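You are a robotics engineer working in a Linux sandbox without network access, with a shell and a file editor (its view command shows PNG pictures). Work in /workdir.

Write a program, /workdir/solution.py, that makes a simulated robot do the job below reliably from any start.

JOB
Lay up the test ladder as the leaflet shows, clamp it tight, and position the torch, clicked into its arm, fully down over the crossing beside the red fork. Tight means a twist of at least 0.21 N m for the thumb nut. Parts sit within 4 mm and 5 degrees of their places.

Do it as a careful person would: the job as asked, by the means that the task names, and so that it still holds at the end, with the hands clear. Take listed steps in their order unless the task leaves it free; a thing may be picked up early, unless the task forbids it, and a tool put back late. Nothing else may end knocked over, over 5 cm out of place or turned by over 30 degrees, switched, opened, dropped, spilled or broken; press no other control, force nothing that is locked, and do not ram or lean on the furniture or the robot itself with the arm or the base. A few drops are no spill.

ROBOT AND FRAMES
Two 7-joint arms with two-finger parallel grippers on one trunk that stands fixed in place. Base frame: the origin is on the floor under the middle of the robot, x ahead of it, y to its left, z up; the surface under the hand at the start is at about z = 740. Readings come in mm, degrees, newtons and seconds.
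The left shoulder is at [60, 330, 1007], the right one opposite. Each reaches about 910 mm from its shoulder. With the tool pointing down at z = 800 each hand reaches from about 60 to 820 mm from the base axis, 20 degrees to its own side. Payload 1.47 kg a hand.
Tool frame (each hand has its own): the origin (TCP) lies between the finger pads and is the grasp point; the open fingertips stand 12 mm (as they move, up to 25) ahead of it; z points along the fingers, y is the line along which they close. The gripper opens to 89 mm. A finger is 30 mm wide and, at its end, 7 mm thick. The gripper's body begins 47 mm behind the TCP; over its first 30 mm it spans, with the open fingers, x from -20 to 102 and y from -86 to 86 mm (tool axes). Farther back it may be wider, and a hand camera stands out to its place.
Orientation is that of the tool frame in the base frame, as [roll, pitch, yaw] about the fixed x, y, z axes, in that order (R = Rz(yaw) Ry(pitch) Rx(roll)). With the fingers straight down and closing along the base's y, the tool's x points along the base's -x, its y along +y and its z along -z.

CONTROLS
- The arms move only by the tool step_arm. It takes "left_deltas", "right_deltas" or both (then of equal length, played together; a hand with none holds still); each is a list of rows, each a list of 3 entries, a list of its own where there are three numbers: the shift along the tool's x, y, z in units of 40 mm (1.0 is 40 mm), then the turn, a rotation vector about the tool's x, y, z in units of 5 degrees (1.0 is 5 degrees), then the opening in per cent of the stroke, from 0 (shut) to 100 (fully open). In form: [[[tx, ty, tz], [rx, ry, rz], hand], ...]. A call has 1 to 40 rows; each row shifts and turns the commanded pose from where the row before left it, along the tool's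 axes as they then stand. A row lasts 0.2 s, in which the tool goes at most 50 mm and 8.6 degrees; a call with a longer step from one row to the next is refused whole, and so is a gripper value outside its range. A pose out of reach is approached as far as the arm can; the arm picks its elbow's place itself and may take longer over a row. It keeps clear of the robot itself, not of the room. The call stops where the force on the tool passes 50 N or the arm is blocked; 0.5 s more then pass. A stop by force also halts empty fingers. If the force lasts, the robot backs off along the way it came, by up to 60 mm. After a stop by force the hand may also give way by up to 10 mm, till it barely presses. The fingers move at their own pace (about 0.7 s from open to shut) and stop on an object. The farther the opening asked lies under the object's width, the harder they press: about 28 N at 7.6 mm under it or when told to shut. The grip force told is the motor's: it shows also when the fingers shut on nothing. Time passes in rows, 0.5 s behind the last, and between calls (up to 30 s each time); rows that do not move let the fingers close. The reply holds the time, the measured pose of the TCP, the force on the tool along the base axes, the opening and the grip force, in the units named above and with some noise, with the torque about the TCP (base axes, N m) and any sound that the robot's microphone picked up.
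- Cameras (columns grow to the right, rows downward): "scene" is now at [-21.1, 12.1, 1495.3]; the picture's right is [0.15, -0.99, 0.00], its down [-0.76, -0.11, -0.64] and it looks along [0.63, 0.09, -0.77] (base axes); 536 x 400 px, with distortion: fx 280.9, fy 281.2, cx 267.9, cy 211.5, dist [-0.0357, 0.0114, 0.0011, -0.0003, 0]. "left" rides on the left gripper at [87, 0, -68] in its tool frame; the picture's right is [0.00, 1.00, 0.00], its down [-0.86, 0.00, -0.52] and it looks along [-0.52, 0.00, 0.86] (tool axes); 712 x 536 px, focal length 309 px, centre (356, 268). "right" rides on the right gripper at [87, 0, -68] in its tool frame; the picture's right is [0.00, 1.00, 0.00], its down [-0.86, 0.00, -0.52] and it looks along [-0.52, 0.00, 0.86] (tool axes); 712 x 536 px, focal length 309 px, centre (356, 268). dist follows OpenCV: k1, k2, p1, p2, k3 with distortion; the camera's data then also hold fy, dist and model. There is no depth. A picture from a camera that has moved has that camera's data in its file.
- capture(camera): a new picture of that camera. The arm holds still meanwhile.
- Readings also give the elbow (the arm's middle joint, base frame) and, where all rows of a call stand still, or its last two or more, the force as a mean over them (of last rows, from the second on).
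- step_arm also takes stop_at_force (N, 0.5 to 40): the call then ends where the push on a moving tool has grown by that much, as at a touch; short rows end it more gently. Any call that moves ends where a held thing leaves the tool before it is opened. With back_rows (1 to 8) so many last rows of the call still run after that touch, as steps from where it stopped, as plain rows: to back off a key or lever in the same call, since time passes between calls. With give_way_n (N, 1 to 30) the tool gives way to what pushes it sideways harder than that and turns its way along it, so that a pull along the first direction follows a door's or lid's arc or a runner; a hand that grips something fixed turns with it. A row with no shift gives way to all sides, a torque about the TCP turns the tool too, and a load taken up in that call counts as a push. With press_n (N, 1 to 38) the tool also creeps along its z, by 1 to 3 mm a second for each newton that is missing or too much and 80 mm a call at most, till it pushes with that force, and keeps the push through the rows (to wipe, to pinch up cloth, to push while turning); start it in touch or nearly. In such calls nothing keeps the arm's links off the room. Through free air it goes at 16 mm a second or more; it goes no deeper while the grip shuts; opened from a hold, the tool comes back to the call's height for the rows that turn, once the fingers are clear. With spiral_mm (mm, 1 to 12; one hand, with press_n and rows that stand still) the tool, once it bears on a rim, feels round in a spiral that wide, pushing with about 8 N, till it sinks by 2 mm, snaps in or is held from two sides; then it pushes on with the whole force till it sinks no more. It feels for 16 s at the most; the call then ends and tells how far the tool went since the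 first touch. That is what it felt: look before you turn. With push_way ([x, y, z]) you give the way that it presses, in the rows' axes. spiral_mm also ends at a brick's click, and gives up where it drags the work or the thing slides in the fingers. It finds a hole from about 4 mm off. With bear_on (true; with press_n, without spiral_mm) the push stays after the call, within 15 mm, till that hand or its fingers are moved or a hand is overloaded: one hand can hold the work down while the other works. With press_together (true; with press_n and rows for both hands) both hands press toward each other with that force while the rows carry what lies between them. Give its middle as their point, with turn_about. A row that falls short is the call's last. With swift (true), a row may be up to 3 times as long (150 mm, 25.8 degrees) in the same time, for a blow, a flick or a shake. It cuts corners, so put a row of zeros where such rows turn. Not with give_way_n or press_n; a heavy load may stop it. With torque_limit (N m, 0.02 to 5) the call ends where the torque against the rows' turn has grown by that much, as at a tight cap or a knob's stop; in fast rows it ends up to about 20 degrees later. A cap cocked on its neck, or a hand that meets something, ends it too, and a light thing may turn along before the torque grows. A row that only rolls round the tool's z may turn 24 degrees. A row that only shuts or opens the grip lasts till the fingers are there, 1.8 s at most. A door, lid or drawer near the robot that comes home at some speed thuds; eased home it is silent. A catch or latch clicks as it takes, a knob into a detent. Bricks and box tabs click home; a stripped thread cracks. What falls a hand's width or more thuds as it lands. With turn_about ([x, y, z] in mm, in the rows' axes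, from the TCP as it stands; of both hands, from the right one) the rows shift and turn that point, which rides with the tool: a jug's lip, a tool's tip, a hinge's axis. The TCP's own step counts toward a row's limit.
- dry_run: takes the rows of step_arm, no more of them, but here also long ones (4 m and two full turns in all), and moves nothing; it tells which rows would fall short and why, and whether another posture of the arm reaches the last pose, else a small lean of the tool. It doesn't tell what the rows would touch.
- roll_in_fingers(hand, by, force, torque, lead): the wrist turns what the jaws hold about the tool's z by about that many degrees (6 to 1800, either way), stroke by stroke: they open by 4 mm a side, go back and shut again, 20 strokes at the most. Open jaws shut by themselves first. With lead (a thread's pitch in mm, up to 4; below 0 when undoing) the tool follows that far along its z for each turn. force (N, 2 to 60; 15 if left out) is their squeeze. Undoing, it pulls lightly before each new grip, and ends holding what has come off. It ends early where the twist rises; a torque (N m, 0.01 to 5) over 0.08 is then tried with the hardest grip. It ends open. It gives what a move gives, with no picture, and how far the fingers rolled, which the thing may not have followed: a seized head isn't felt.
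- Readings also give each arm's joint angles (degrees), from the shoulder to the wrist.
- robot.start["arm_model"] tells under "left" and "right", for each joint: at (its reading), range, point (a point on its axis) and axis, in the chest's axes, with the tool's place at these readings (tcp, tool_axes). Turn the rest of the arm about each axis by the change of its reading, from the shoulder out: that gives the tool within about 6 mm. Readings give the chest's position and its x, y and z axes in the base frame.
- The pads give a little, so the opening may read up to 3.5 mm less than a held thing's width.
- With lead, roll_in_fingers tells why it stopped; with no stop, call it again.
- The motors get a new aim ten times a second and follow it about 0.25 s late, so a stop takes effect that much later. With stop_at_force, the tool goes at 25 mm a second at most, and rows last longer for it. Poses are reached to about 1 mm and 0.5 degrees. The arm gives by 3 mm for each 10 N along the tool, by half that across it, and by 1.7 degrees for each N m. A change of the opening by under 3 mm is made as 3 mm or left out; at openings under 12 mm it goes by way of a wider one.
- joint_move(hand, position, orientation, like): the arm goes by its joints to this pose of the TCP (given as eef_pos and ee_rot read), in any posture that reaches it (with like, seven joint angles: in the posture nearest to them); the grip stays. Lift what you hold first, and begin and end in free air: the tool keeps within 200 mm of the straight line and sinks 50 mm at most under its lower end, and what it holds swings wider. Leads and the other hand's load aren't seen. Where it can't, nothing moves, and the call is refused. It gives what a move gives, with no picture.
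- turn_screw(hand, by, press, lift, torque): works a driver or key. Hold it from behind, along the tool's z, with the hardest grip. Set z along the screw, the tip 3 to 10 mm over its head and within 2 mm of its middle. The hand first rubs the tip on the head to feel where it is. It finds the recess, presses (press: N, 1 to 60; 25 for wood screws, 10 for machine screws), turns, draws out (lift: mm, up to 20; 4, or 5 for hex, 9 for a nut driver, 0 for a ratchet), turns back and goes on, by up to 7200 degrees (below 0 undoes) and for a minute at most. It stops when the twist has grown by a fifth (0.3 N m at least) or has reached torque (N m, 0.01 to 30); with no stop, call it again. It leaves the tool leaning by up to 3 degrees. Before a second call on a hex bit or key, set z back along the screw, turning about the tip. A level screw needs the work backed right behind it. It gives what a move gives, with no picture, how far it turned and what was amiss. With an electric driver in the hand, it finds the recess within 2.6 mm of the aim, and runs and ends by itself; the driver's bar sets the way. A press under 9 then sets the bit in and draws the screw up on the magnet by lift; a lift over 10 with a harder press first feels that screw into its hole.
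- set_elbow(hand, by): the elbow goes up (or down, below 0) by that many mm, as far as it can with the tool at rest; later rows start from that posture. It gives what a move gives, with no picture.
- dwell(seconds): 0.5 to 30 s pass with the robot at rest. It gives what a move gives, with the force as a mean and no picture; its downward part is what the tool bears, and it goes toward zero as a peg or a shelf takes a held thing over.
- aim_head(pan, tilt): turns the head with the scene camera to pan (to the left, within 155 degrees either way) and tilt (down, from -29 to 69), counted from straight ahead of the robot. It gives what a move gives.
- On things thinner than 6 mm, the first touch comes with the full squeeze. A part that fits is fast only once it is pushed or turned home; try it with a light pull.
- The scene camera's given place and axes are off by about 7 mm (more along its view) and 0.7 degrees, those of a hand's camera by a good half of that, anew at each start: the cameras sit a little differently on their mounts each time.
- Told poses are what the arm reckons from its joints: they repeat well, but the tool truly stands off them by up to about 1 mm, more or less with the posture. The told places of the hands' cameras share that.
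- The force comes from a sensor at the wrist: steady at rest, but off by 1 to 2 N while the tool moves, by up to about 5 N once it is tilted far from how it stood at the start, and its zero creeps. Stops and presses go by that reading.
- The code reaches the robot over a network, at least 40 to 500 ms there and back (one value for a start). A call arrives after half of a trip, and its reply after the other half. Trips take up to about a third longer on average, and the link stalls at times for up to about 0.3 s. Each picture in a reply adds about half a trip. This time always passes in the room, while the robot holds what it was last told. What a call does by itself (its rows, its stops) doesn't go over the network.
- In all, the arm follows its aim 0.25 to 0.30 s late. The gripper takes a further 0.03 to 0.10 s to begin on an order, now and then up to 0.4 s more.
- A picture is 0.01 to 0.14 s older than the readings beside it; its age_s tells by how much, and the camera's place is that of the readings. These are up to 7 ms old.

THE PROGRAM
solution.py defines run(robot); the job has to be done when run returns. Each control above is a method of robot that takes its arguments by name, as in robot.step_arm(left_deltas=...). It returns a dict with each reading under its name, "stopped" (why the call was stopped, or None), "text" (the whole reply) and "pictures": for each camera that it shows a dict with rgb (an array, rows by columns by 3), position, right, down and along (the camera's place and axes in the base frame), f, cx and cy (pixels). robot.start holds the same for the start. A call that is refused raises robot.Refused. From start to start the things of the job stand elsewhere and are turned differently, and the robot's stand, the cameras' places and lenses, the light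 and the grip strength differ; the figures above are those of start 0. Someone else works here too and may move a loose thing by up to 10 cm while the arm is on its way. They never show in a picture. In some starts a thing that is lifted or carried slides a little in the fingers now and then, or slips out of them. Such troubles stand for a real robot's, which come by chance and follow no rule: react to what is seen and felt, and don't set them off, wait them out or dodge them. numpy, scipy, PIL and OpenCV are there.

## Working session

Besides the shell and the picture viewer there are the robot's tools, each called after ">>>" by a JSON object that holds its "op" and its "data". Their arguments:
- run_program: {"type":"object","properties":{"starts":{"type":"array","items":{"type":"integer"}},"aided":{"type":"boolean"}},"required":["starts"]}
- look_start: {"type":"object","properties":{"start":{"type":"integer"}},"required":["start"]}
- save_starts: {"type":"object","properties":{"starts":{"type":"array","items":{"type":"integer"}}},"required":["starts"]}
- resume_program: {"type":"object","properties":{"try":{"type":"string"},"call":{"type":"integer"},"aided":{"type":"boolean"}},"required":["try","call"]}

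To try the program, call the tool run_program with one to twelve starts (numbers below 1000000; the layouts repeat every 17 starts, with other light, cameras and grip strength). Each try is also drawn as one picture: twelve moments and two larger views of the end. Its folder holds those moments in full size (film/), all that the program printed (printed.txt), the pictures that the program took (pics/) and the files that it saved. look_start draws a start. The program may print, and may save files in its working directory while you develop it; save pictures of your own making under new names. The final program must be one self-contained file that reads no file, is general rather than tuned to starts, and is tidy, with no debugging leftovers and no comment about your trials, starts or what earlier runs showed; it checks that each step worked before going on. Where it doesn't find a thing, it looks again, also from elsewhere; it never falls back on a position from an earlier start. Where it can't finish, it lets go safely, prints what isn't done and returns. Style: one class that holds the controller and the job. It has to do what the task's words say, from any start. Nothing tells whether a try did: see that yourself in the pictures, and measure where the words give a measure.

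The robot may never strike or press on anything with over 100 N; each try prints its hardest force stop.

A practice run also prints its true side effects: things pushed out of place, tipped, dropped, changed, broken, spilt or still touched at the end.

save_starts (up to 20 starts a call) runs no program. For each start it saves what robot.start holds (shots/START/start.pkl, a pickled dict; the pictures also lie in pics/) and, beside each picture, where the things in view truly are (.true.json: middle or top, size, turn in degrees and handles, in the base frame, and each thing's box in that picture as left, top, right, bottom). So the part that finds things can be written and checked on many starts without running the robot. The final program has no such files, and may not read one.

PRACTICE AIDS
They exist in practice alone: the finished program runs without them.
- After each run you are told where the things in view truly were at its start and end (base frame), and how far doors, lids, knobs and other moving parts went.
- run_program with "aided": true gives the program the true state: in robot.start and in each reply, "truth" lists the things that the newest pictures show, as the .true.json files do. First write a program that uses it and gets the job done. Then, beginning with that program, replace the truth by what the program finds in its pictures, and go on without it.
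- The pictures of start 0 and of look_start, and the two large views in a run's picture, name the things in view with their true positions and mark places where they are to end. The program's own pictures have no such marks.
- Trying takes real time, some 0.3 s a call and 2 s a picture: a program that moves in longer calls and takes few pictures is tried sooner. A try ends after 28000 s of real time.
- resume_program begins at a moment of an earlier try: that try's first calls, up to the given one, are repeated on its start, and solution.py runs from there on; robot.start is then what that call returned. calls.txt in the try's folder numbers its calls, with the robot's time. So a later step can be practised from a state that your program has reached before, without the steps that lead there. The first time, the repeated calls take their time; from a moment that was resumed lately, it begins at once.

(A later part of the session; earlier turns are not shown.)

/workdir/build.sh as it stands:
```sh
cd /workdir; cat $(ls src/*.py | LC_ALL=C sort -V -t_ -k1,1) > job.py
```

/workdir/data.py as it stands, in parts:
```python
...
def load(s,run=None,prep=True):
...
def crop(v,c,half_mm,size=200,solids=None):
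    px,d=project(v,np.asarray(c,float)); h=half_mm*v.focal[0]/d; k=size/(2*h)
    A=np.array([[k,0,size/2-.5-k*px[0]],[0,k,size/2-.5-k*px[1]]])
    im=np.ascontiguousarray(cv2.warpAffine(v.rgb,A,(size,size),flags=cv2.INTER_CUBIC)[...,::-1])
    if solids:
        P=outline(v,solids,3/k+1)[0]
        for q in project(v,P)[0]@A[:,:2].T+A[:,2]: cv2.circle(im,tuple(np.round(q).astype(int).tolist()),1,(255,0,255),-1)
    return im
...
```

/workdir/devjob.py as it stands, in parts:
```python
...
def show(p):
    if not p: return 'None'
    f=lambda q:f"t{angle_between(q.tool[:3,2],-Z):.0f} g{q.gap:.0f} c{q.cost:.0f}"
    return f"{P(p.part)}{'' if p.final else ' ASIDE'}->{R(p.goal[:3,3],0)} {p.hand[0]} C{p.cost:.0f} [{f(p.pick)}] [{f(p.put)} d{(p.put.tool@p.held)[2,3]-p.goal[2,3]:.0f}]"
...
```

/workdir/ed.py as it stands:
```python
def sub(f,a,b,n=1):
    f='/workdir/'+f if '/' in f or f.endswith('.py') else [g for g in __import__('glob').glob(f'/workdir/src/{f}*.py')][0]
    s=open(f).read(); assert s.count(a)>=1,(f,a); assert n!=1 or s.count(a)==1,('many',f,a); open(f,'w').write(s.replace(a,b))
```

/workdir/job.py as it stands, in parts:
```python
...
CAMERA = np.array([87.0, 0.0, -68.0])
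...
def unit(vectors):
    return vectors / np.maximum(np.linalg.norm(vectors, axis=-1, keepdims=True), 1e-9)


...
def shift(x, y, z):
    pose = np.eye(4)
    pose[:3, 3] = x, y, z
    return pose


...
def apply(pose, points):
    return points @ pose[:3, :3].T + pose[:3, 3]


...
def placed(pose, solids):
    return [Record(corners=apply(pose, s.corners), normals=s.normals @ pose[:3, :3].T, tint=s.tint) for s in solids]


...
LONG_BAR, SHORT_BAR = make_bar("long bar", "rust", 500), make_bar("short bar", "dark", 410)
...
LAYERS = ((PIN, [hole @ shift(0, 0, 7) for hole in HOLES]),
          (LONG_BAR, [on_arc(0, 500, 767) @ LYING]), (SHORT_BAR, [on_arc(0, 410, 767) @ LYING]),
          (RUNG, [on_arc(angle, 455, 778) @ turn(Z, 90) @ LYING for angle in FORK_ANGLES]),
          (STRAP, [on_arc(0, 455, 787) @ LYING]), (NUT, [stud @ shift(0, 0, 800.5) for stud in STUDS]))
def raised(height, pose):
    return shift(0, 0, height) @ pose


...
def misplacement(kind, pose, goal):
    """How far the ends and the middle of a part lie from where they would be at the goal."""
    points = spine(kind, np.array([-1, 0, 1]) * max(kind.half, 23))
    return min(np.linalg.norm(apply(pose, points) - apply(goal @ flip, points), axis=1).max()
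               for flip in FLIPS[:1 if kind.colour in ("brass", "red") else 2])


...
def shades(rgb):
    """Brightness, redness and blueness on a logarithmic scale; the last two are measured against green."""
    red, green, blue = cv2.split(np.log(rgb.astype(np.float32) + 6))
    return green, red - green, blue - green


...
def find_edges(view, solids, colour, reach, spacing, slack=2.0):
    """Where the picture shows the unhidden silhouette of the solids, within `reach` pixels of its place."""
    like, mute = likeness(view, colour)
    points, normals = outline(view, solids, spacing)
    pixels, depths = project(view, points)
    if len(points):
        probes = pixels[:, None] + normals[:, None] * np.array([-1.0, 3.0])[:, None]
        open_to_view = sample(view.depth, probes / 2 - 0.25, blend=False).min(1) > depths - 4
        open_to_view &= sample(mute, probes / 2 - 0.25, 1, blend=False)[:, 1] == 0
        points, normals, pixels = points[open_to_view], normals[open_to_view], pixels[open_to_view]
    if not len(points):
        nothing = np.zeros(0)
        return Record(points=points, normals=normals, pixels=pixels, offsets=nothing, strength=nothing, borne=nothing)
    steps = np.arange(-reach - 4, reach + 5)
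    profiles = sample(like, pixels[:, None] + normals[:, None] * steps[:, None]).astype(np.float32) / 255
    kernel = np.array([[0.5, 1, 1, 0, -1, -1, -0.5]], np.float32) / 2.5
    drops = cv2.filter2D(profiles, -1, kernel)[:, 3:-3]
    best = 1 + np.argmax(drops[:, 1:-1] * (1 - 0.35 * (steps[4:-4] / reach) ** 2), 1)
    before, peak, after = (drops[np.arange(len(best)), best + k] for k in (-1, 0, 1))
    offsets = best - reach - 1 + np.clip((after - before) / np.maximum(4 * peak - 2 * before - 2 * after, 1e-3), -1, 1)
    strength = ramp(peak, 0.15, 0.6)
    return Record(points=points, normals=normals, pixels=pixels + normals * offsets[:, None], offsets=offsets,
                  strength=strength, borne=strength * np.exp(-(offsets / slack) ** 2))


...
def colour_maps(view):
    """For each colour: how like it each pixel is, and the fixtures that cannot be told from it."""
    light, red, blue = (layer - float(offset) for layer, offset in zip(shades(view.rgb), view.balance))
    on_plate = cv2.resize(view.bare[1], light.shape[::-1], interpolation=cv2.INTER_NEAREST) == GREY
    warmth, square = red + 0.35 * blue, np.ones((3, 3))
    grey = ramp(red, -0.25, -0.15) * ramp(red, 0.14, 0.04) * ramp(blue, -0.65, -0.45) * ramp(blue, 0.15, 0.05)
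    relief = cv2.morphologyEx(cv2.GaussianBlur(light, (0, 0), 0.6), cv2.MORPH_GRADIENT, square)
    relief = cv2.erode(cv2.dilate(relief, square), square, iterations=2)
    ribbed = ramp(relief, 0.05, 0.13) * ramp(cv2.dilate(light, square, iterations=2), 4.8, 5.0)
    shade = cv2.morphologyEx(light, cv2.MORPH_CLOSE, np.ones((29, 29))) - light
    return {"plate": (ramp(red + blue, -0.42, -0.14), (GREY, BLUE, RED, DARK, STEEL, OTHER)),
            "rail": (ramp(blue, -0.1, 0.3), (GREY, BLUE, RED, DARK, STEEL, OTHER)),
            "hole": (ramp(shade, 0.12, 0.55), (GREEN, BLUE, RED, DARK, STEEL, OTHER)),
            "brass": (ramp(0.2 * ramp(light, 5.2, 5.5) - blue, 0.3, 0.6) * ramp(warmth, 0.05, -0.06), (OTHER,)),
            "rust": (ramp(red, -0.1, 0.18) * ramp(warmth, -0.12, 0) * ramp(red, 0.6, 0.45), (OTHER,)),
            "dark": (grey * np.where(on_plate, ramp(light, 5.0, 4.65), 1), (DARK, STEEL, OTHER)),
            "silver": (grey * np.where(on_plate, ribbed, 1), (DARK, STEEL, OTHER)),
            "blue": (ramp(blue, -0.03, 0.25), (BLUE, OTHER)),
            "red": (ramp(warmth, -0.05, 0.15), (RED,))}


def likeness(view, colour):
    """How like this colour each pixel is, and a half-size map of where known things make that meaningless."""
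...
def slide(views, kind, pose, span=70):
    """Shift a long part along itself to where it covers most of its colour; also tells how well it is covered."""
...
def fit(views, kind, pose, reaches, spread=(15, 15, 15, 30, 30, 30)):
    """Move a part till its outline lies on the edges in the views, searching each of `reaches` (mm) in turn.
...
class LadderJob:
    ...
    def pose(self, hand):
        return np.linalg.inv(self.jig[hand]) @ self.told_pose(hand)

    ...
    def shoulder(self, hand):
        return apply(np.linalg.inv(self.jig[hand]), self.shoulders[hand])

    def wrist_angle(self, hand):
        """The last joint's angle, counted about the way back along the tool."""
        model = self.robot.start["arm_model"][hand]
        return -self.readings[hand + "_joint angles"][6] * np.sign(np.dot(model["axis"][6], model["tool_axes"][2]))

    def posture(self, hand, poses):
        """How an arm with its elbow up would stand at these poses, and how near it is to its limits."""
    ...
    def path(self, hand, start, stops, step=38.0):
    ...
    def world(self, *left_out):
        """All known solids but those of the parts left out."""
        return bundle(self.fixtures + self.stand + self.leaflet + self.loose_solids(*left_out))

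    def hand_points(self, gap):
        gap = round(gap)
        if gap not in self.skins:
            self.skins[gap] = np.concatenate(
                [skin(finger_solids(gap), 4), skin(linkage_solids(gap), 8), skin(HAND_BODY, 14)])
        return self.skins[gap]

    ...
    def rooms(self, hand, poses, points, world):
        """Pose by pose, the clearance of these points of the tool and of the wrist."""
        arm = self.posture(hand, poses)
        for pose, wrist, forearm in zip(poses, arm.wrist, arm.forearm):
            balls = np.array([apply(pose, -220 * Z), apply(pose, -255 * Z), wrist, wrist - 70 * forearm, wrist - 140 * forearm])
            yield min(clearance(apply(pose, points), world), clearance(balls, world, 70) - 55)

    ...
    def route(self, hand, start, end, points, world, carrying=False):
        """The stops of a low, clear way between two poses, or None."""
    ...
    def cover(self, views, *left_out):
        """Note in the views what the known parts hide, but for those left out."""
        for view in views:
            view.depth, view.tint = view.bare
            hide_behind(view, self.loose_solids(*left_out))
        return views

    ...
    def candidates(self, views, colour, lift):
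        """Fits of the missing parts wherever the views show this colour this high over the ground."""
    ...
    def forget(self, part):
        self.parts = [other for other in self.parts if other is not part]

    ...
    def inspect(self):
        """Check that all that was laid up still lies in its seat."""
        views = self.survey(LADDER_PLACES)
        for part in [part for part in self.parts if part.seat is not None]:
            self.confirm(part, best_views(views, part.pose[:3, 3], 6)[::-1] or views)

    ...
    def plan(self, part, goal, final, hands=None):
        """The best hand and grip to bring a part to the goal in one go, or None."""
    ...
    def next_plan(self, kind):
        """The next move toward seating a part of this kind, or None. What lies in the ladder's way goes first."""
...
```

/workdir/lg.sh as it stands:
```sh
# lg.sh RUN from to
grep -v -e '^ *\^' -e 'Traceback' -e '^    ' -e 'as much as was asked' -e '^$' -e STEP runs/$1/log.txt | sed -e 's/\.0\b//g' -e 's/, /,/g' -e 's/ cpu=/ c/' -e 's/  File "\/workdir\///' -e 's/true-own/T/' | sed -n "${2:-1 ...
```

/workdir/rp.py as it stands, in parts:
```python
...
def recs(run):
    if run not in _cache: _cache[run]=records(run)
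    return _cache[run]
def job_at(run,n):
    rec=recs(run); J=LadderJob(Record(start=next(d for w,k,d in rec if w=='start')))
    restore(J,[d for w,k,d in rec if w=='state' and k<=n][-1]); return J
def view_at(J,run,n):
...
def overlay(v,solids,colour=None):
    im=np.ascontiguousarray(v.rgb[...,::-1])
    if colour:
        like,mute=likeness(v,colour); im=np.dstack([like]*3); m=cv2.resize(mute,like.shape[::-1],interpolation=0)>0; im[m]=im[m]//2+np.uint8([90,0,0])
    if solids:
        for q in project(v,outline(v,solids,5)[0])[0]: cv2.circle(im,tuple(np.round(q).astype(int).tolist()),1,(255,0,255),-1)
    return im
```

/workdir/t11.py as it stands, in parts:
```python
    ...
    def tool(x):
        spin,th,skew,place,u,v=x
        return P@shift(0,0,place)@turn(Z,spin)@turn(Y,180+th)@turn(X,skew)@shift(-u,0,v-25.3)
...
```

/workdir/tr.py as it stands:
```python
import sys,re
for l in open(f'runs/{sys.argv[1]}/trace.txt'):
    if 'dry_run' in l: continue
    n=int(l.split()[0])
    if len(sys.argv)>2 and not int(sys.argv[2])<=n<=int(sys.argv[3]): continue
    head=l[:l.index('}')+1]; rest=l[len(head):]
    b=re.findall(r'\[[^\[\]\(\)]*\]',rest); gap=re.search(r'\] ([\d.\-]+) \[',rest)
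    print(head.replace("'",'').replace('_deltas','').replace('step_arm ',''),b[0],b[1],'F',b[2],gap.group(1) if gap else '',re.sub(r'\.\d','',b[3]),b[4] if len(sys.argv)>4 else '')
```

View /workdir/v/a.png

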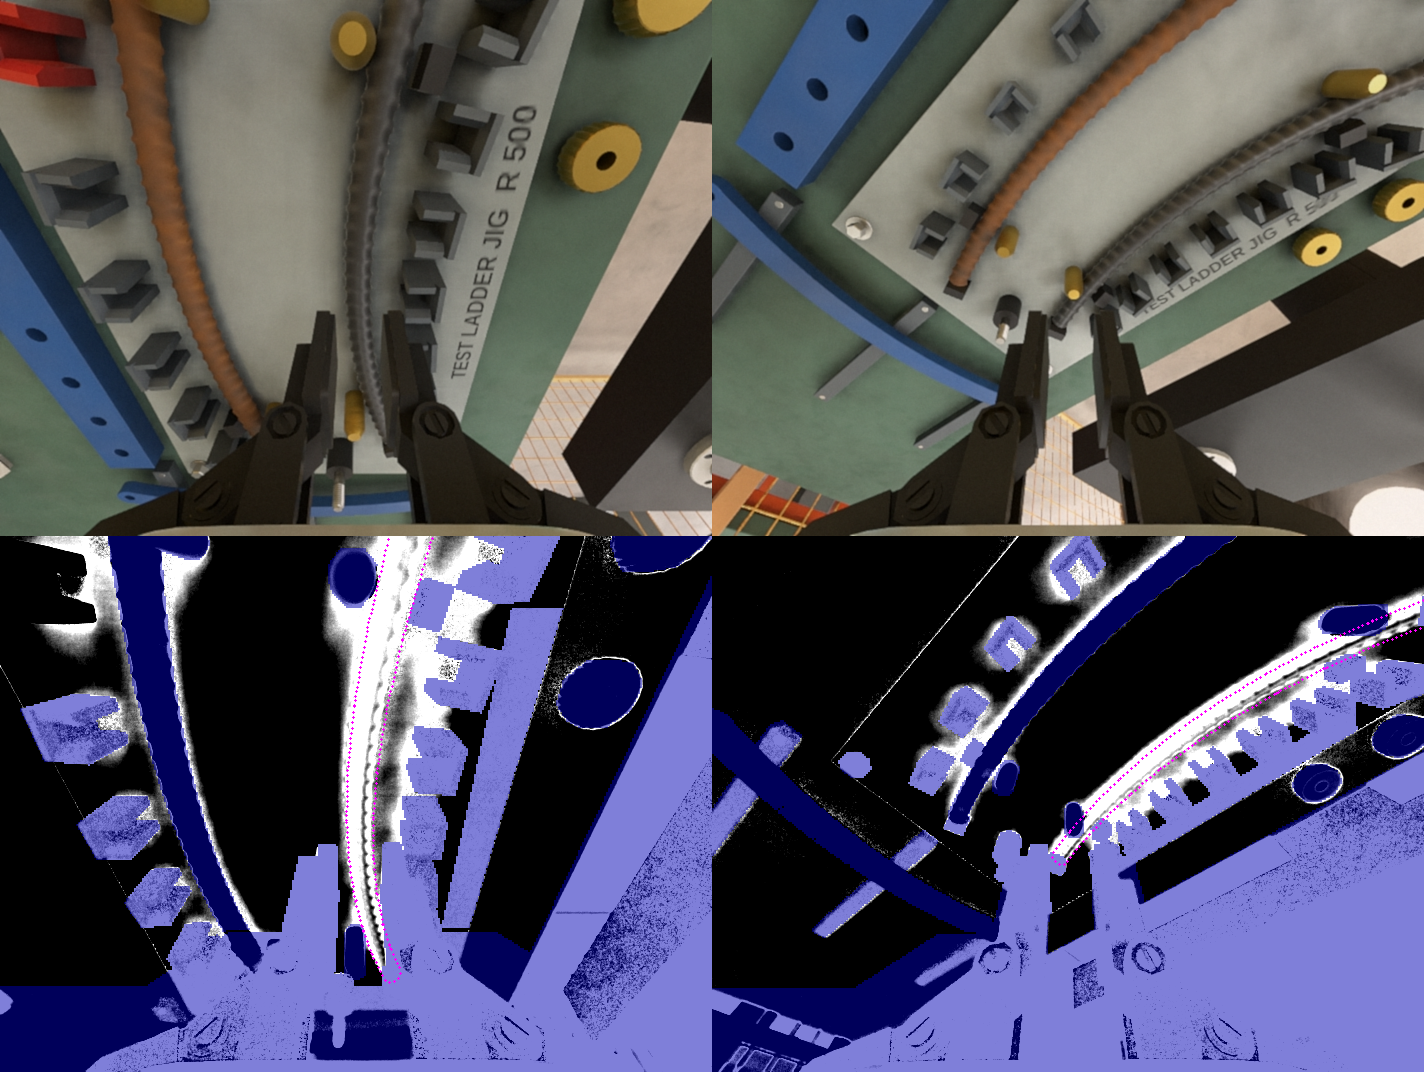

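```bash
cd /workdir; cat > /tmp/a.py <<'E'
import sys; sys.path.insert(0,'/workdir')
from rp import *
from data import crop
run='023_start10'; J=job_at(run,312); part=[p for p in J.parts if p.kind is SHORT_BAR][0]; part.pose=LAYERS[2][1][0]
V=J.cover([view_at(J,run,n) for n in (312,315,321,327)],part)
rows=[]
def ch(v,f):
    w=Record(**vars(v)); w.rgb=np.dstack([np.clip(f,0,255).astype(np.uint8)]*3); return w
for v in V:
    c=part.pose[:3,3]; light,red,blue=(l-float(o) for l,o in zip(shades(v.rgb),v.balance))
    sq=np.ones((3,3)); g=cv2.GaussianBlur(light,(0,0),0.7)
    lap=np.abs(g-cv2.GaussianBlur(light,(0,0),2.0))
    rows.append(np.hstack([crop(v,c,35,240),crop(ch(v,(light-3.7)*170),c,35,240,placed(part.pose,part.kind.shown)),crop(ch(v,128+red*500),c,35,240),crop(ch(v,128+blue*500),c,35,240),crop(ch(v,lap*2500),c,35,240),crop(ch(v,likeness(v,'silver')[0]),c,35,240)]))
cv2.imwrite('v/a.png',np.vstack(rows))
E
python3 /tmp/a.py
```

```text
(no output)
```

View /workdir/v/a.png

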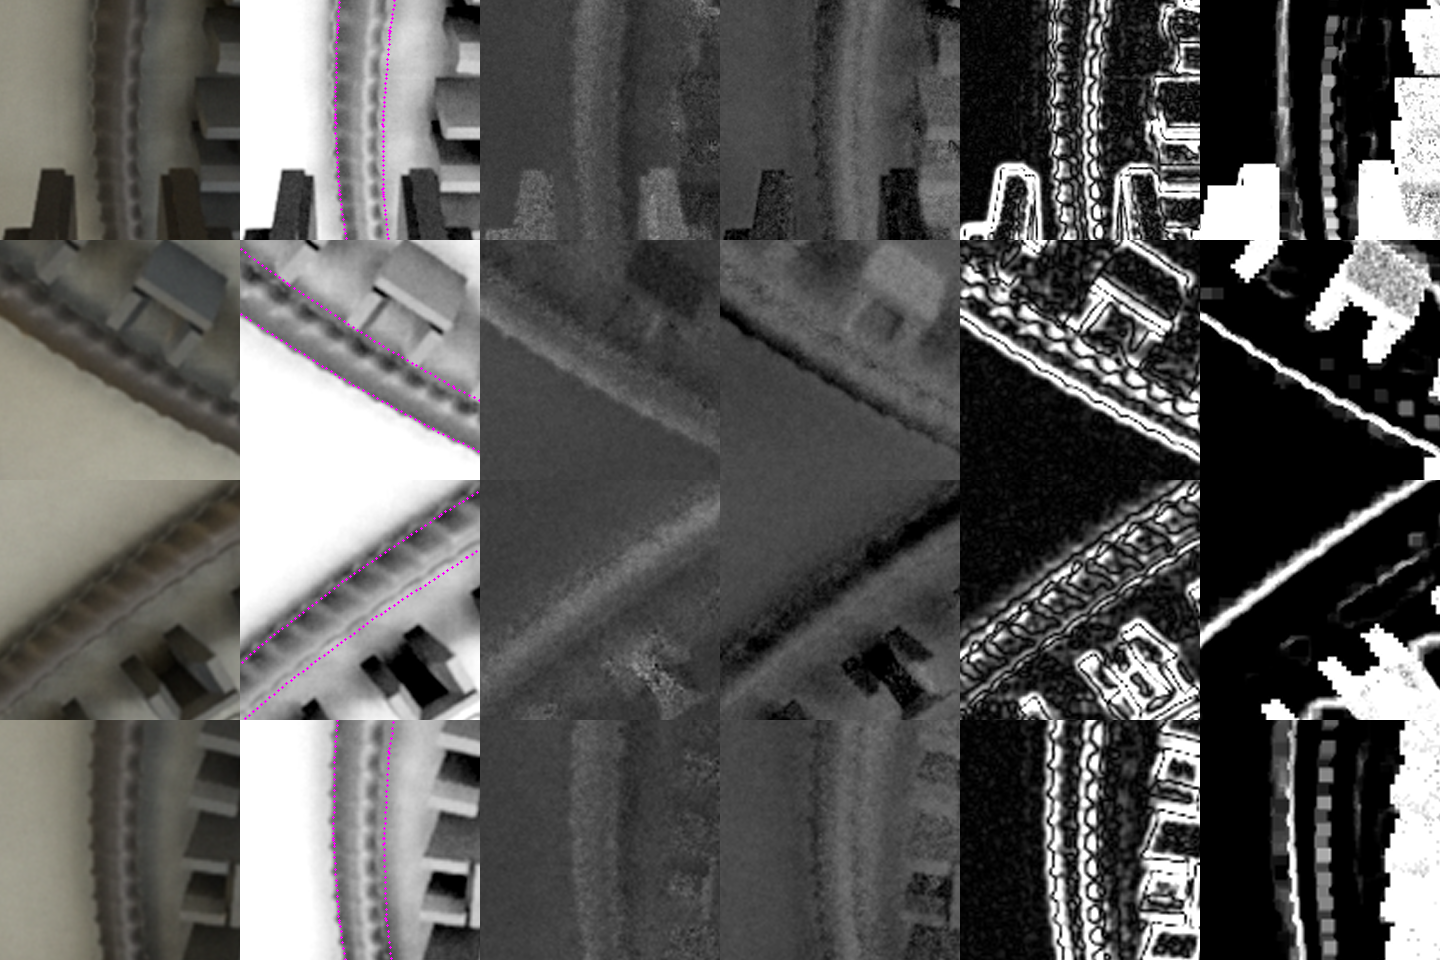

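```bash
cd /workdir; python3 - <<'E'
from ed import sub
sub('b2','''    best = int(np.median(np.flatnonzero(gains >= gains.max() - 1)))
''','''    best = int(np.argmax(gains - 0.08 * np.abs(np.arange(-span, span + 1))))
''')
E
sh build.sh
cat > /tmp/b.py <<'E'
import sys; sys.path.insert(0,'/workdir')
from rp import *
import job, inspect
run='023_start10'; J=job_at(run,312); part=[p for p in J.parts if p.kind is SHORT_BAR][0]; seat=part.pose=LAYERS[2][1][0]
ns=[k for w,k,d in recs(run) if w=='view' and k>=312 and np.linalg.norm(apply(np.linalg.inv(J.jig[d['hand']])@d['tool'],CAMERA)[:2]-seat[:2,3])<200][:14]
V=J.cover([view_at(J,run,n) for n in ns],part)
cm=inspect.getsource(job.colour_maps); fe=inspect.getsource(job.find_edges)
rng=np.random.default_rng(0)
pairs=[(0,1)]+[tuple(rng.choice(len(V),2,replace=False)) for _ in range(11)]
for ramp_,st in (('5.0, 4.65','0.15, 0.6'),('5.15, 4.35','0.08, 0.3'),('5.15, 4.2','0.05, 0.2'),('5.0, 4.3','0.06, 0.25')):
    exec(cm.replace('5.0, 4.65',ramp_),vars(job)); exec(fe.replace('0.15, 0.6',st),vars(job))
    for v in V: v.maps={}
    out=[];bad=[]
    for a,b in pairs:
        vs=[V[a],V[b]]
        p,s=fit(vs,SHORT_BAR,seat,(4,2.5,1.5,1.5),(1.5,1.5,1.5,.3,.3,.3)); q,t=fit(vs,SHORT_BAR,seat,(10,7,4,3,2,1.5))
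        out.append(f'{s:.2f}/{t:.2f}:{misplacement(SHORT_BAR,q,seat):.0f}')
        bad.append(max(fit(vs,SHORT_BAR,shift(*d)@seat,(4,2.5,1.5,1.5),(1.5,1.5,1.5,.3,.3,.3))[1] for d in ((0,0,14),(8,0,14),(-8,0,14),(14,0,0),(40,0,0))))
    print(ramp_,st,*out); print('   bad',np.round(bad,2))
E
python3 /tmp/b.py
```

```text
5.0, 4.65 0.15, 0.6 0.35/0.38:9 0.16/0.32:27 0.21/0.49:26 0.24/0.27:12 0.26/0.32:8 0.22/0.45:9 0.09/0.20:13 0.15/0.32:12 0.26/0.32:8 0.24/0.41:8 0.29/0.33:31 0.19/0.43:16
   bad [0.35 0.23 0.26 0.16 0.17 0.19 0.19 0.2  0.17 0.2  0.27 0.21]
5.15, 4.35 0.08, 0.3 0.65/0.66:3 0.17/0.69:21 0.39/0.76:22 0.62/0.62:5 0.49/0.53:27 0.35/0.64:10 0.25/0.62:11 0.58/0.58:14 0.49/0.53:27 0.52/0.70:8 0.55/0.55:18 0.45/0.72:23
   bad [0.51 0.63 0.38 0.25 0.47 0.54 0.62 0.34 0.47 0.33 0.4  0.44]
5.15, 4.2 0.05, 0.2 0.71/0.71:3 0.17/0.74:21 0.39/0.26:23 0.68/0.69:4 0.60/0.63:20 0.42/0.82:12 0.32/0.82:15 0.67/0.61:12 0.60/0.63:20 0.58/0.72:8 0.60/0.36:12 0.53/0.77:22
   bad [0.54 0.68 0.41 0.38 0.53 0.63 0.73 0.35 0.53 0.39 0.47 0.46]
5.0, 4.3 0.06, 0.25 0.70/0.71:3 0.18/0.68:12 0.35/0.45:27 0.68/0.67:5 0.57/0.63:18 0.41/0.79:10 0.31/0.79:13 0.67/0.63:12 0.57/0.63:18 0.57/0.74:8 0.59/0.56:24 0.51/0.78:24
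   bad [0.54 0.68 0.41 0.33 0.53 0.63 0.72 0.31 0.53 0.38 0.46 0.47]
```

```bash
cd /workdir; cat > /tmp/a.py <<'E'
import sys; sys.path.insert(0,'/workdir')
from rp import *
from data import crop
run='023_start10'; J=job_at(run,312); part=[p for p in J.parts if p.kind is SHORT_BAR][0]; part.pose=LAYERS[2][1][0]
V=J.cover([view_at(J,run,n) for n in (312,315,321,327)],part)
rows=[]
def ch(v,f):
    w=Record(**vars(v)); w.rgb=np.dstack([np.clip(f,0,255).astype(np.uint8)]*3); return w
for v in V:
    c=part.pose[:3,3]; light,red,blue=(l-float(o) for l,o in zip(shades(v.rgb),v.balance))
    ims=[crop(v,c,80,360)]
    for sg,b in ((0.8,5),(1.2,7),(1.2,9)):
        g=cv2.GaussianBlur(light,(0,0),sg); e=np.sqrt(np.maximum(cv2.cornerMinEigenVal(g,b),0))
        ims.append(crop(ch(v,e*6000),c,80,360,placed(part.pose,part.kind.shown) if b==9 else None))
    rows.append(np.hstack(ims))
cv2.imwrite('v/a.png',np.vstack(rows[:3]))
E
python3 /tmp/a.py
```

```text
(no output)
```

View /workdir/v/a.png

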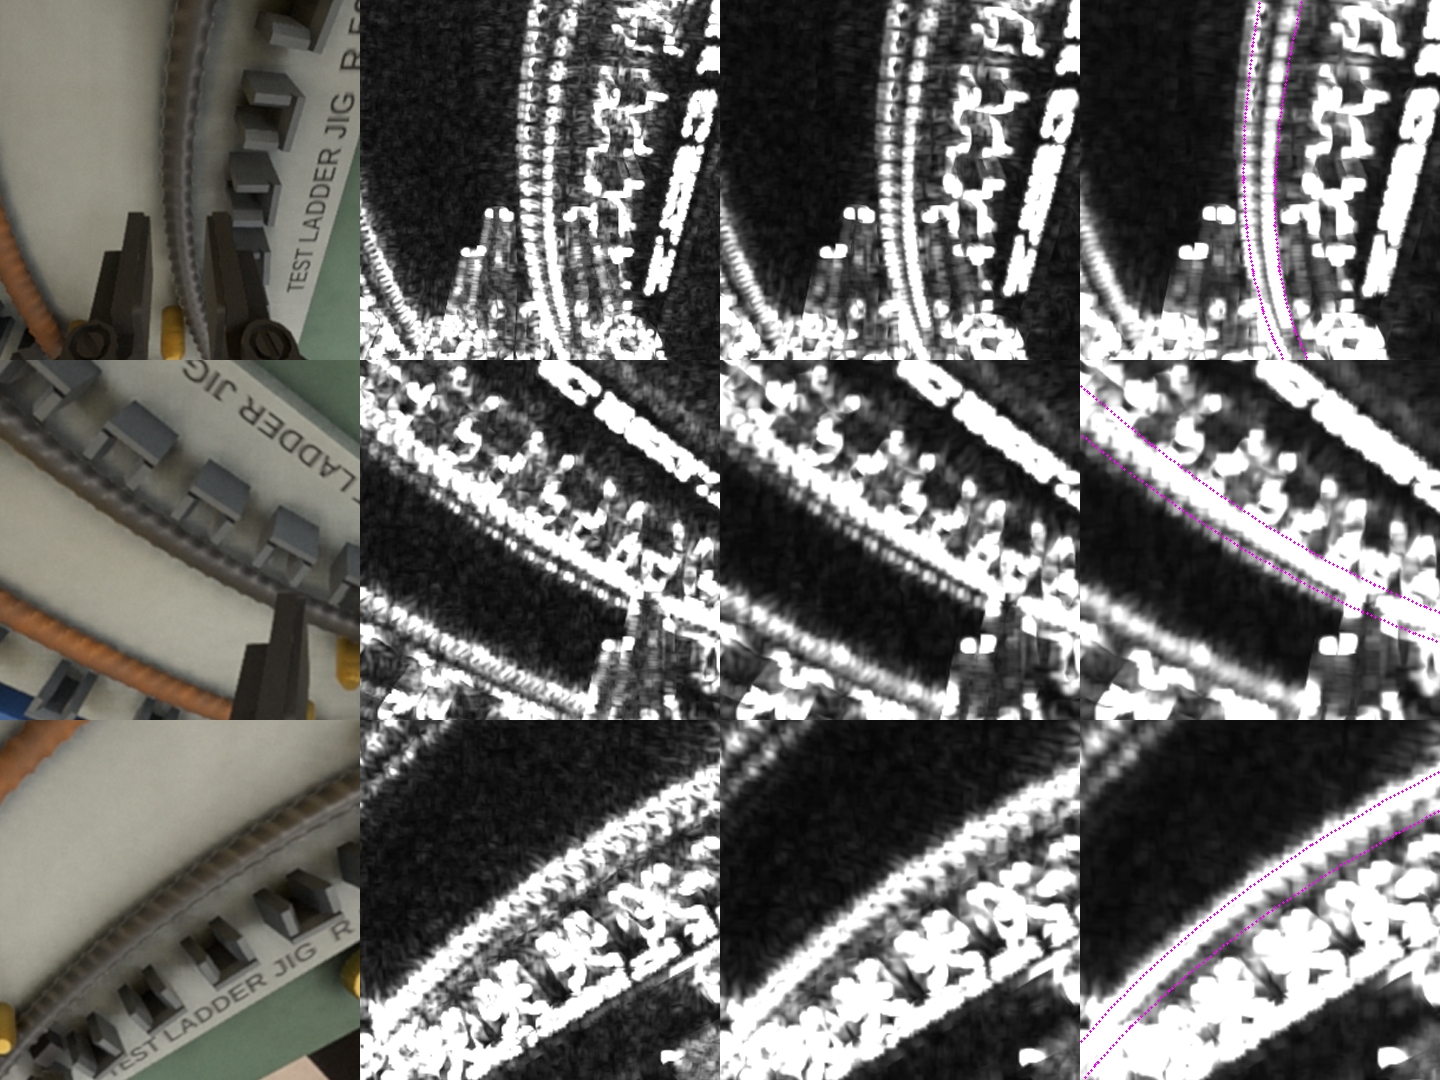

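```bash
cd /workdir; cat > /tmp/b.py <<'E'
import sys; sys.path.insert(0,'/workdir')
from rp import *
import job, inspect
run='023_start10'; J=job_at(run,312); part=[p for p in J.parts if p.kind is SHORT_BAR][0]; seat=part.pose=LAYERS[2][1][0]
J.forget(part); base=list(J.parts)
ns=[k for w,k,d in recs(run) if w=='view' and k>=312 and np.linalg.norm(apply(np.linalg.inv(J.jig[d['hand']])@d['tool'],CAMERA)[:2]-seat[:2,3])<230][:16]
V=J.cover([view_at(J,run,n) for n in ns])
cm=inspect.getsource(job.colour_maps); fe=inspect.getsource(job.find_edges)
rng=np.random.default_rng(0)
sets=[(0,1),(2,3),(2,3,4,5)]+[tuple(rng.choice(len(V),4,replace=False)) for _ in range(4)]
for ramp_,st in (('5.0, 4.65','0.15, 0.6'),('5.05, 4.5','0.08, 0.3'),('4.95, 4.5','0.08, 0.3'),('4.9, 4.55','0.1, 0.35'),('5.15, 4.35','0.08, 0.3')):
    exec(cm.replace('5.0, 4.65',ramp_),vars(job)); exec(fe.replace('0.15, 0.6',st),vars(job))
    for v in V: v.maps={}
    out=[]
    for k in sets:
        vs=[V[i] for i in k]; c=sorted(J.candidates(vs,'dark',8),key=lambda p:-p.score)
        out.append(' '.join(f'{p.score:.2f}:{misplacement(SHORT_BAR,p.pose,seat):.0f}' for p in c[:2])+f' cov {slide(vs,SHORT_BAR,seat,0)[1]:.2f}/{slide(vs,SHORT_BAR,shift(30,0,0)@seat,0)[1]:.2f}')
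    print(ramp_,st,*out,sep=' | ')
E
python3 /tmp/b.py
```

```text
5.0, 4.65 | 0.15, 0.6 | 0.23:48 0.17:30 cov 0.82/0.01 | 0.03:13 0.03:13 cov 0.85/0.00 | -0.05:19 -0.06:17 cov 0.80/0.00 | 0.06:29 -0.03:12 cov 0.91/0.03 | 0.20:21 0.18:14 cov 0.90/0.00 | 0.20:9 0.19:11 cov 0.96/0.04 | 0.13:25 0.09:20 cov 0.84/0.01
5.05, 4.5 | 0.08, 0.3 | 0.42:38 0.41:47 cov 0.67/0.01 | 0.23:28 0.21:30 cov 0.76/0.01 | 0.16:29 0.15:13 cov 0.71/0.00 | 0.25:32 0.22:27 cov 0.85/0.03 | 0.06:17 0.02:30 cov 0.80/0.01 | 0.27:13 0.26:10 cov 0.90/0.04 | 0.19:14 0.08:38 cov 0.69/0.01
4.95, 4.5 | 0.08, 0.3 | 0.43:83 0.42:83 cov 0.61/0.01 | 0.22:30 0.22:34 cov 0.72/0.00 | 0.19:17 0.16:15 cov 0.65/0.00 | 0.24:27 0.23:31 cov 0.82/0.01 | 0.08:19 0.01:39 cov 0.75/0.00 | 0.30:11 0.25:9 cov 0.88/0.02 | 0.26:39 0.18:17 cov 0.63/0.00
4.9, 4.55 | 0.1, 0.35 | 0.41:84 0.31:88 cov 0.63/0.01 | 0.20:27 0.19:25 cov 0.75/0.00 | 0.26:10 0.26:9 cov 0.66/0.00 | 0.24:31 0.20:26 cov 0.84/0.01 | 0.04:49 0.03:45 cov 0.78/0.00 | 0.31:7 0.25:18 cov 0.90/0.01 | 0.44:13 0.42:15 cov 0.65/0.00
5.15, 4.35 | 0.08, 0.3 | 0.40:86 0.37:38 cov 0.59/0.02 | 0.29:24 0.28:34 cov 0.66/0.02 | 0.17:16 0.16:14 cov 0.63/0.01 | 0.24:31 0.23:32 cov 0.77/0.05 | 0.36:15 0.05:24 cov 0.70/0.02 | 0.41:16 0.40:11 cov 0.82/0.07 | 0.45:13 0.10:18 cov 0.61/0.02
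```

```bash
cd /workdir; cat > /tmp/a.py <<'E'
import sys; sys.path.insert(0,'/workdir')
from rp import *
run='023_start2'; ims=[]
for n in (258,262,270,294):
    J=job_at(run,n); v=view_at(J,run,n); part=[p for p in J.parts if p.kind is LONG_BAR][0]
    pose=np.linalg.inv(J.jig[v.hand])@v.tool@v.load[1] if v.load else part.pose
    print(n,pose[:3].round(2).tolist())
    ims.append(overlay(v,placed(pose,LONG_BAR.shown)))
cv2.imwrite('v/a.png',np.vstack([np.hstack(ims[:2]),np.hstack(ims[2:])]))
E
python3 /tmp/a.py; sh lg.sh 023_start2 | grep -e 'took long'; python3 tr.py 023_start2 262 272 | cut -c1-200
```

```text
258 [[0.17, -0.0, 0.99, -25.6], [0.96, 0.21, -0.17, 464.57], [-0.21, 0.98, 0.04, 748.62]]
262 [[0.17, -0.0, 0.99, -25.6], [0.96, 0.21, -0.17, 464.57], [-0.21, 0.98, 0.04, 748.62]]
270 [[1.0, 0.0, 0.0, 28.12], [0.0, 0.01, -1.0, -0.65], [-0.0, 1.0, 0.01, 807.21]]
294 [[0.18, -0.0, 0.98, -25.17], [0.96, 0.23, -0.17, 465.88], [-0.23, 0.97, 0.04, 755.47]]
[267 t=468 c68] took long bar[-26,465,748]z[0.98,-0.17,0.04]->[29,0,767] l C27 [t10 g28 c2] [t21 g24 c12 d3] gap 14.4
[313 t=542 c72] took long bar[-37,468,749]z[0.99,-0.17,0.03]->[29,0,767] l C27 [t11 g28 c2] [t21 g24 c12 d3] gap 14.7
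[359 t=616 c77] took long bar[-43,469,749]z[0.99,-0.16,0.03]->[29,0,767] l C33 [t6 g28 c1] [t9 g19 c27 d0] gap 14.1
[405 t=690 c83] took long bar[-41,470,749]z[0.99,-0.17,0.03]->[29,0,767] l C33 [t14 g28 c3] [t0 g19 c21 d0] gap 14.4
[450 t=763 c89] took long bar[-41,470,749]z[0.99,-0.16,0.03]->[29,0,767] l C36 [t14 g28 c3] [t0 g19 c21 d0] gap 14.4
[495 t=838 c96] took long bar[-39,469,749]z[0.98,-0.17,0.03]->[29,0,767] l C34 [t15 g28 c3] [t28 g24 c27 d6] gap 14.4
[541 t=913 c101] took long bar[-23,465,749]z[0.98,-0.21,0.04]->[29,0,767] l C38 [t27 g28 c7] [t26 g24 c17 d3] gap 14.1
264 t=462.1 {left: 2} [545.6, 586.1, 818.8] [-175.9, 8.6, -11.7] F [-1.0, -0.3, 0.7] 27.5 [-16, 28, -9, 103, -4, 52, -33] 
265 t=465.4 {left: 12, stop_at_force: 4.5} [540.2, 590.5, 772.5] [-175.9, 8.6, -11.6] F [-0.5, -0.1, 0.4] 27.5 [-17, 33, -9, 105, -4, 46, -34] 
266 t=466.8 {left: 2} [540.3, 590.1, 773.4] [-176.0, 8.6, -11.5] F [-1.3, -1.6, 1.7] 15.2 [-17, 32, -9, 105, -4, 46, -34] 
267 t=468.3 {left: 3, stop_at_force: 15} [539.0, 591.1, 779.3] [-175.9, 8.7, -11.6] F [-0.6, -0.2, -3.7] 14.4 [-17, 32, -9, 105, -4, 47, -34] 
269 t=473.3 {left: 19} [565.4, 107.1, 831.4] [-162.4, 11.1, -88.9] F [-0.8, -0.3, -3.8] 14.1 [18, 21, 10, 116, -37, 37, -33] 
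271 t=476.8 {left: 10, stop_at_force: 4.5} [566.5, 107.3, 798.0] [-162.1, 11.2, -89.1] F [-1.1, -0.7, -3.5] 14.1 [19, 25, 8, 116, -41, 34, -30] 
272 t=478.4 {left: 3, stop_at_force: 4.5} [566.1, 108.1, 797.9] [-162.3, 11.4, -89.0] F [-1.0, 0.2, -2.2] 14.1 [19, 25, 8, 116, -41, 34, -30] 
```

View /workdir/v/a.png

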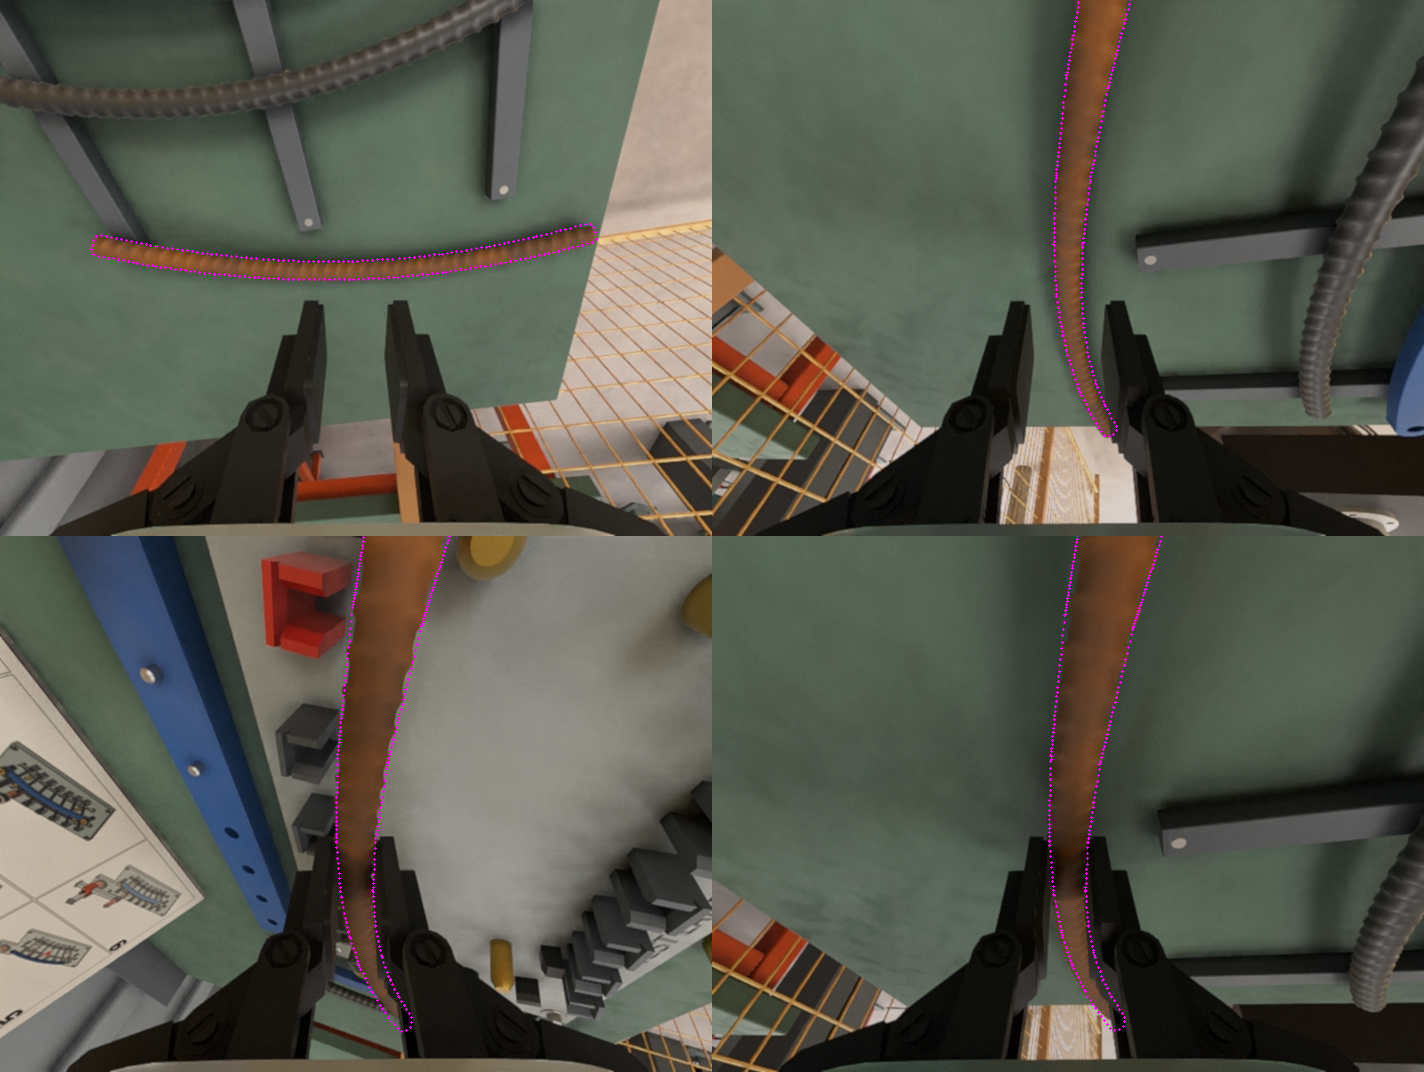

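```bash
cd /workdir; grep dry_run runs/023_start9/trace.txt | grep -v 'every row' | head -5 | cut -c1-420; cat > /tmp/a.py <<'E'
import sys; sys.path.insert(0,'/workdir')
from rp import *
J=job_at('023_start9',176); t=time.time(); plan=J.next_plan(PIN); print(show(plan),time.time()-t)
h=plan.hand; goal=raised(1.5,plan.pick.tool)@shift(0,0,-HOVER); print(goal,J.aim(h),J.posture(h,goal),J.posture(h,J.aim(h)).roll,J.wrist_angle(h))
pts=J.hand_points(26); t=time.time(); st=J.route(h,J.aim(h),goal,pts,J.world()); print(st and np.array(st)[:,:3,3],time.time()-t, list(J.rooms(h,np.array([J.aim(h),goal]),pts,J.world())))
E
python3 /tmp/a.py
```

```text
pin[146.0, -247.0, 763.0]z[0.0, 0.0, 1.0]->[-0.0, -115.0, 767.0] l C77 [t36 g26 c42] [t36 g24 c20 d0] 3.8720505237579346
[[  -0.68   -0.53   -0.5   172.69]
 [  -0.43    0.85   -0.31 -230.17]
 [   0.59    0.     -0.81  831.78]
 [   0.      0.      0.      1.  ]] [[  -1.      0.     -0.    222.7 ]
 [   0.      0.81   -0.59 -246.86]
 [   0.     -0.59   -0.81  865.85]
 [   0.      0.      0.      1.  ]] namespace(strain=np.float64(0.7370974328360363), roll=np.float64(-153.90648191045767), wrist=array([ 230.87, -153.82, 1071.72]), forearm=array([ 0.92,  0.07, -0.38])) 152.8577911643446 156.9
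None 0.7690277099609375 [np.float64(15.0), np.float64(4.02775473521649)]
```

```bash
cd /workdir; cat >> /tmp/a.py <<'E'
start,end=J.aim(h),goal; sh=J.shoulder(h); print(sh)
for rise,pull,back in ((100,0,0),(140,130,70),(250,200,70)):
    first,last=(p@shift(0,0,-back) for p in (start,end)); high=[first.copy(),last.copy()]
    for s in high: s[:2,3]+=pull*unit(sh[:2]-s[:2,3]); s[2,3]=max(first[2,3],last[2,3])+rise
    poses=J.path(h,start,[first,*high,last,end],18.); a=J.posture(h,poses); k=max(1,len(poses)//25)
    print(a.strain.max(),a.strain[::k]); print(np.array(list(J.rooms(h,poses,pts,J.world()))).round()[np.r_[0:len(poses)-8:k,-8:0]])
E
python3 /tmp/a.py | tail -8
```

```text
None 0.9306929111480713 [np.float64(15.0), np.float64(4.02775473521649)]
[-383.97 -199.87 1007.73]
1.0 [0.71 0.76 0.83 0.88 0.73 0.55 0.34 0.1  0.   0.   0.   0.   0.   0.   0.09 0.18 0.27 0.36 0.45 0.53 0.6  0.68 0.75 0.81 0.86 0.91 0.96 0.99 0.94 0.75 0.7  0.73 0.74]
[15. 15. 15. 15. 15. 15. 15. 15. 15. 15. 15. 15. 15. 15. 15. 13. 14. 15. 15. 15. 15. 15. 15. 15. 15. 15. 15. 15. 15. 15. 15. 15.  8.  5.  5.  4.  4.]
1.0 [0.72 0.76 0.76 0.78 0.8  0.74 0.48 0.16 0.   0.   0.   0.   0.   0.   0.   0.   0.   0.   0.   0.14 0.45 0.7  0.7  0.7  0.88 1.   0.9 ]
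[15. 15. 15. 15. 15. 15. 15. 15. 15. 15. 15. 15. 15. 15. 15. 15. 15. 15. 15. 15. 15. 15. 15. 15. 15. 15. 15. 12.  3.  3.  3.  4.  4.]
1.0 [0.72 0.76 0.76 0.79 0.82 0.87 0.91 0.93 0.69 0.38 0.02 0.   0.   0.   0.   0.   0.   0.   0.   0.   0.   0.02 0.29 0.56 0.65 0.67 0.69 0.7  0.7  1.   1.   0.72]
[15. 15. 15. 15. 15. 15. 15. 15. 15. 15. 15. 15. 15. 15. 15. 15. 15. 15. 15. 15. 15. 15. 15. 15. 15. 15. 15. 15. 15. 15. 15. 12.  3.  3.  3.  4.  4.]
```

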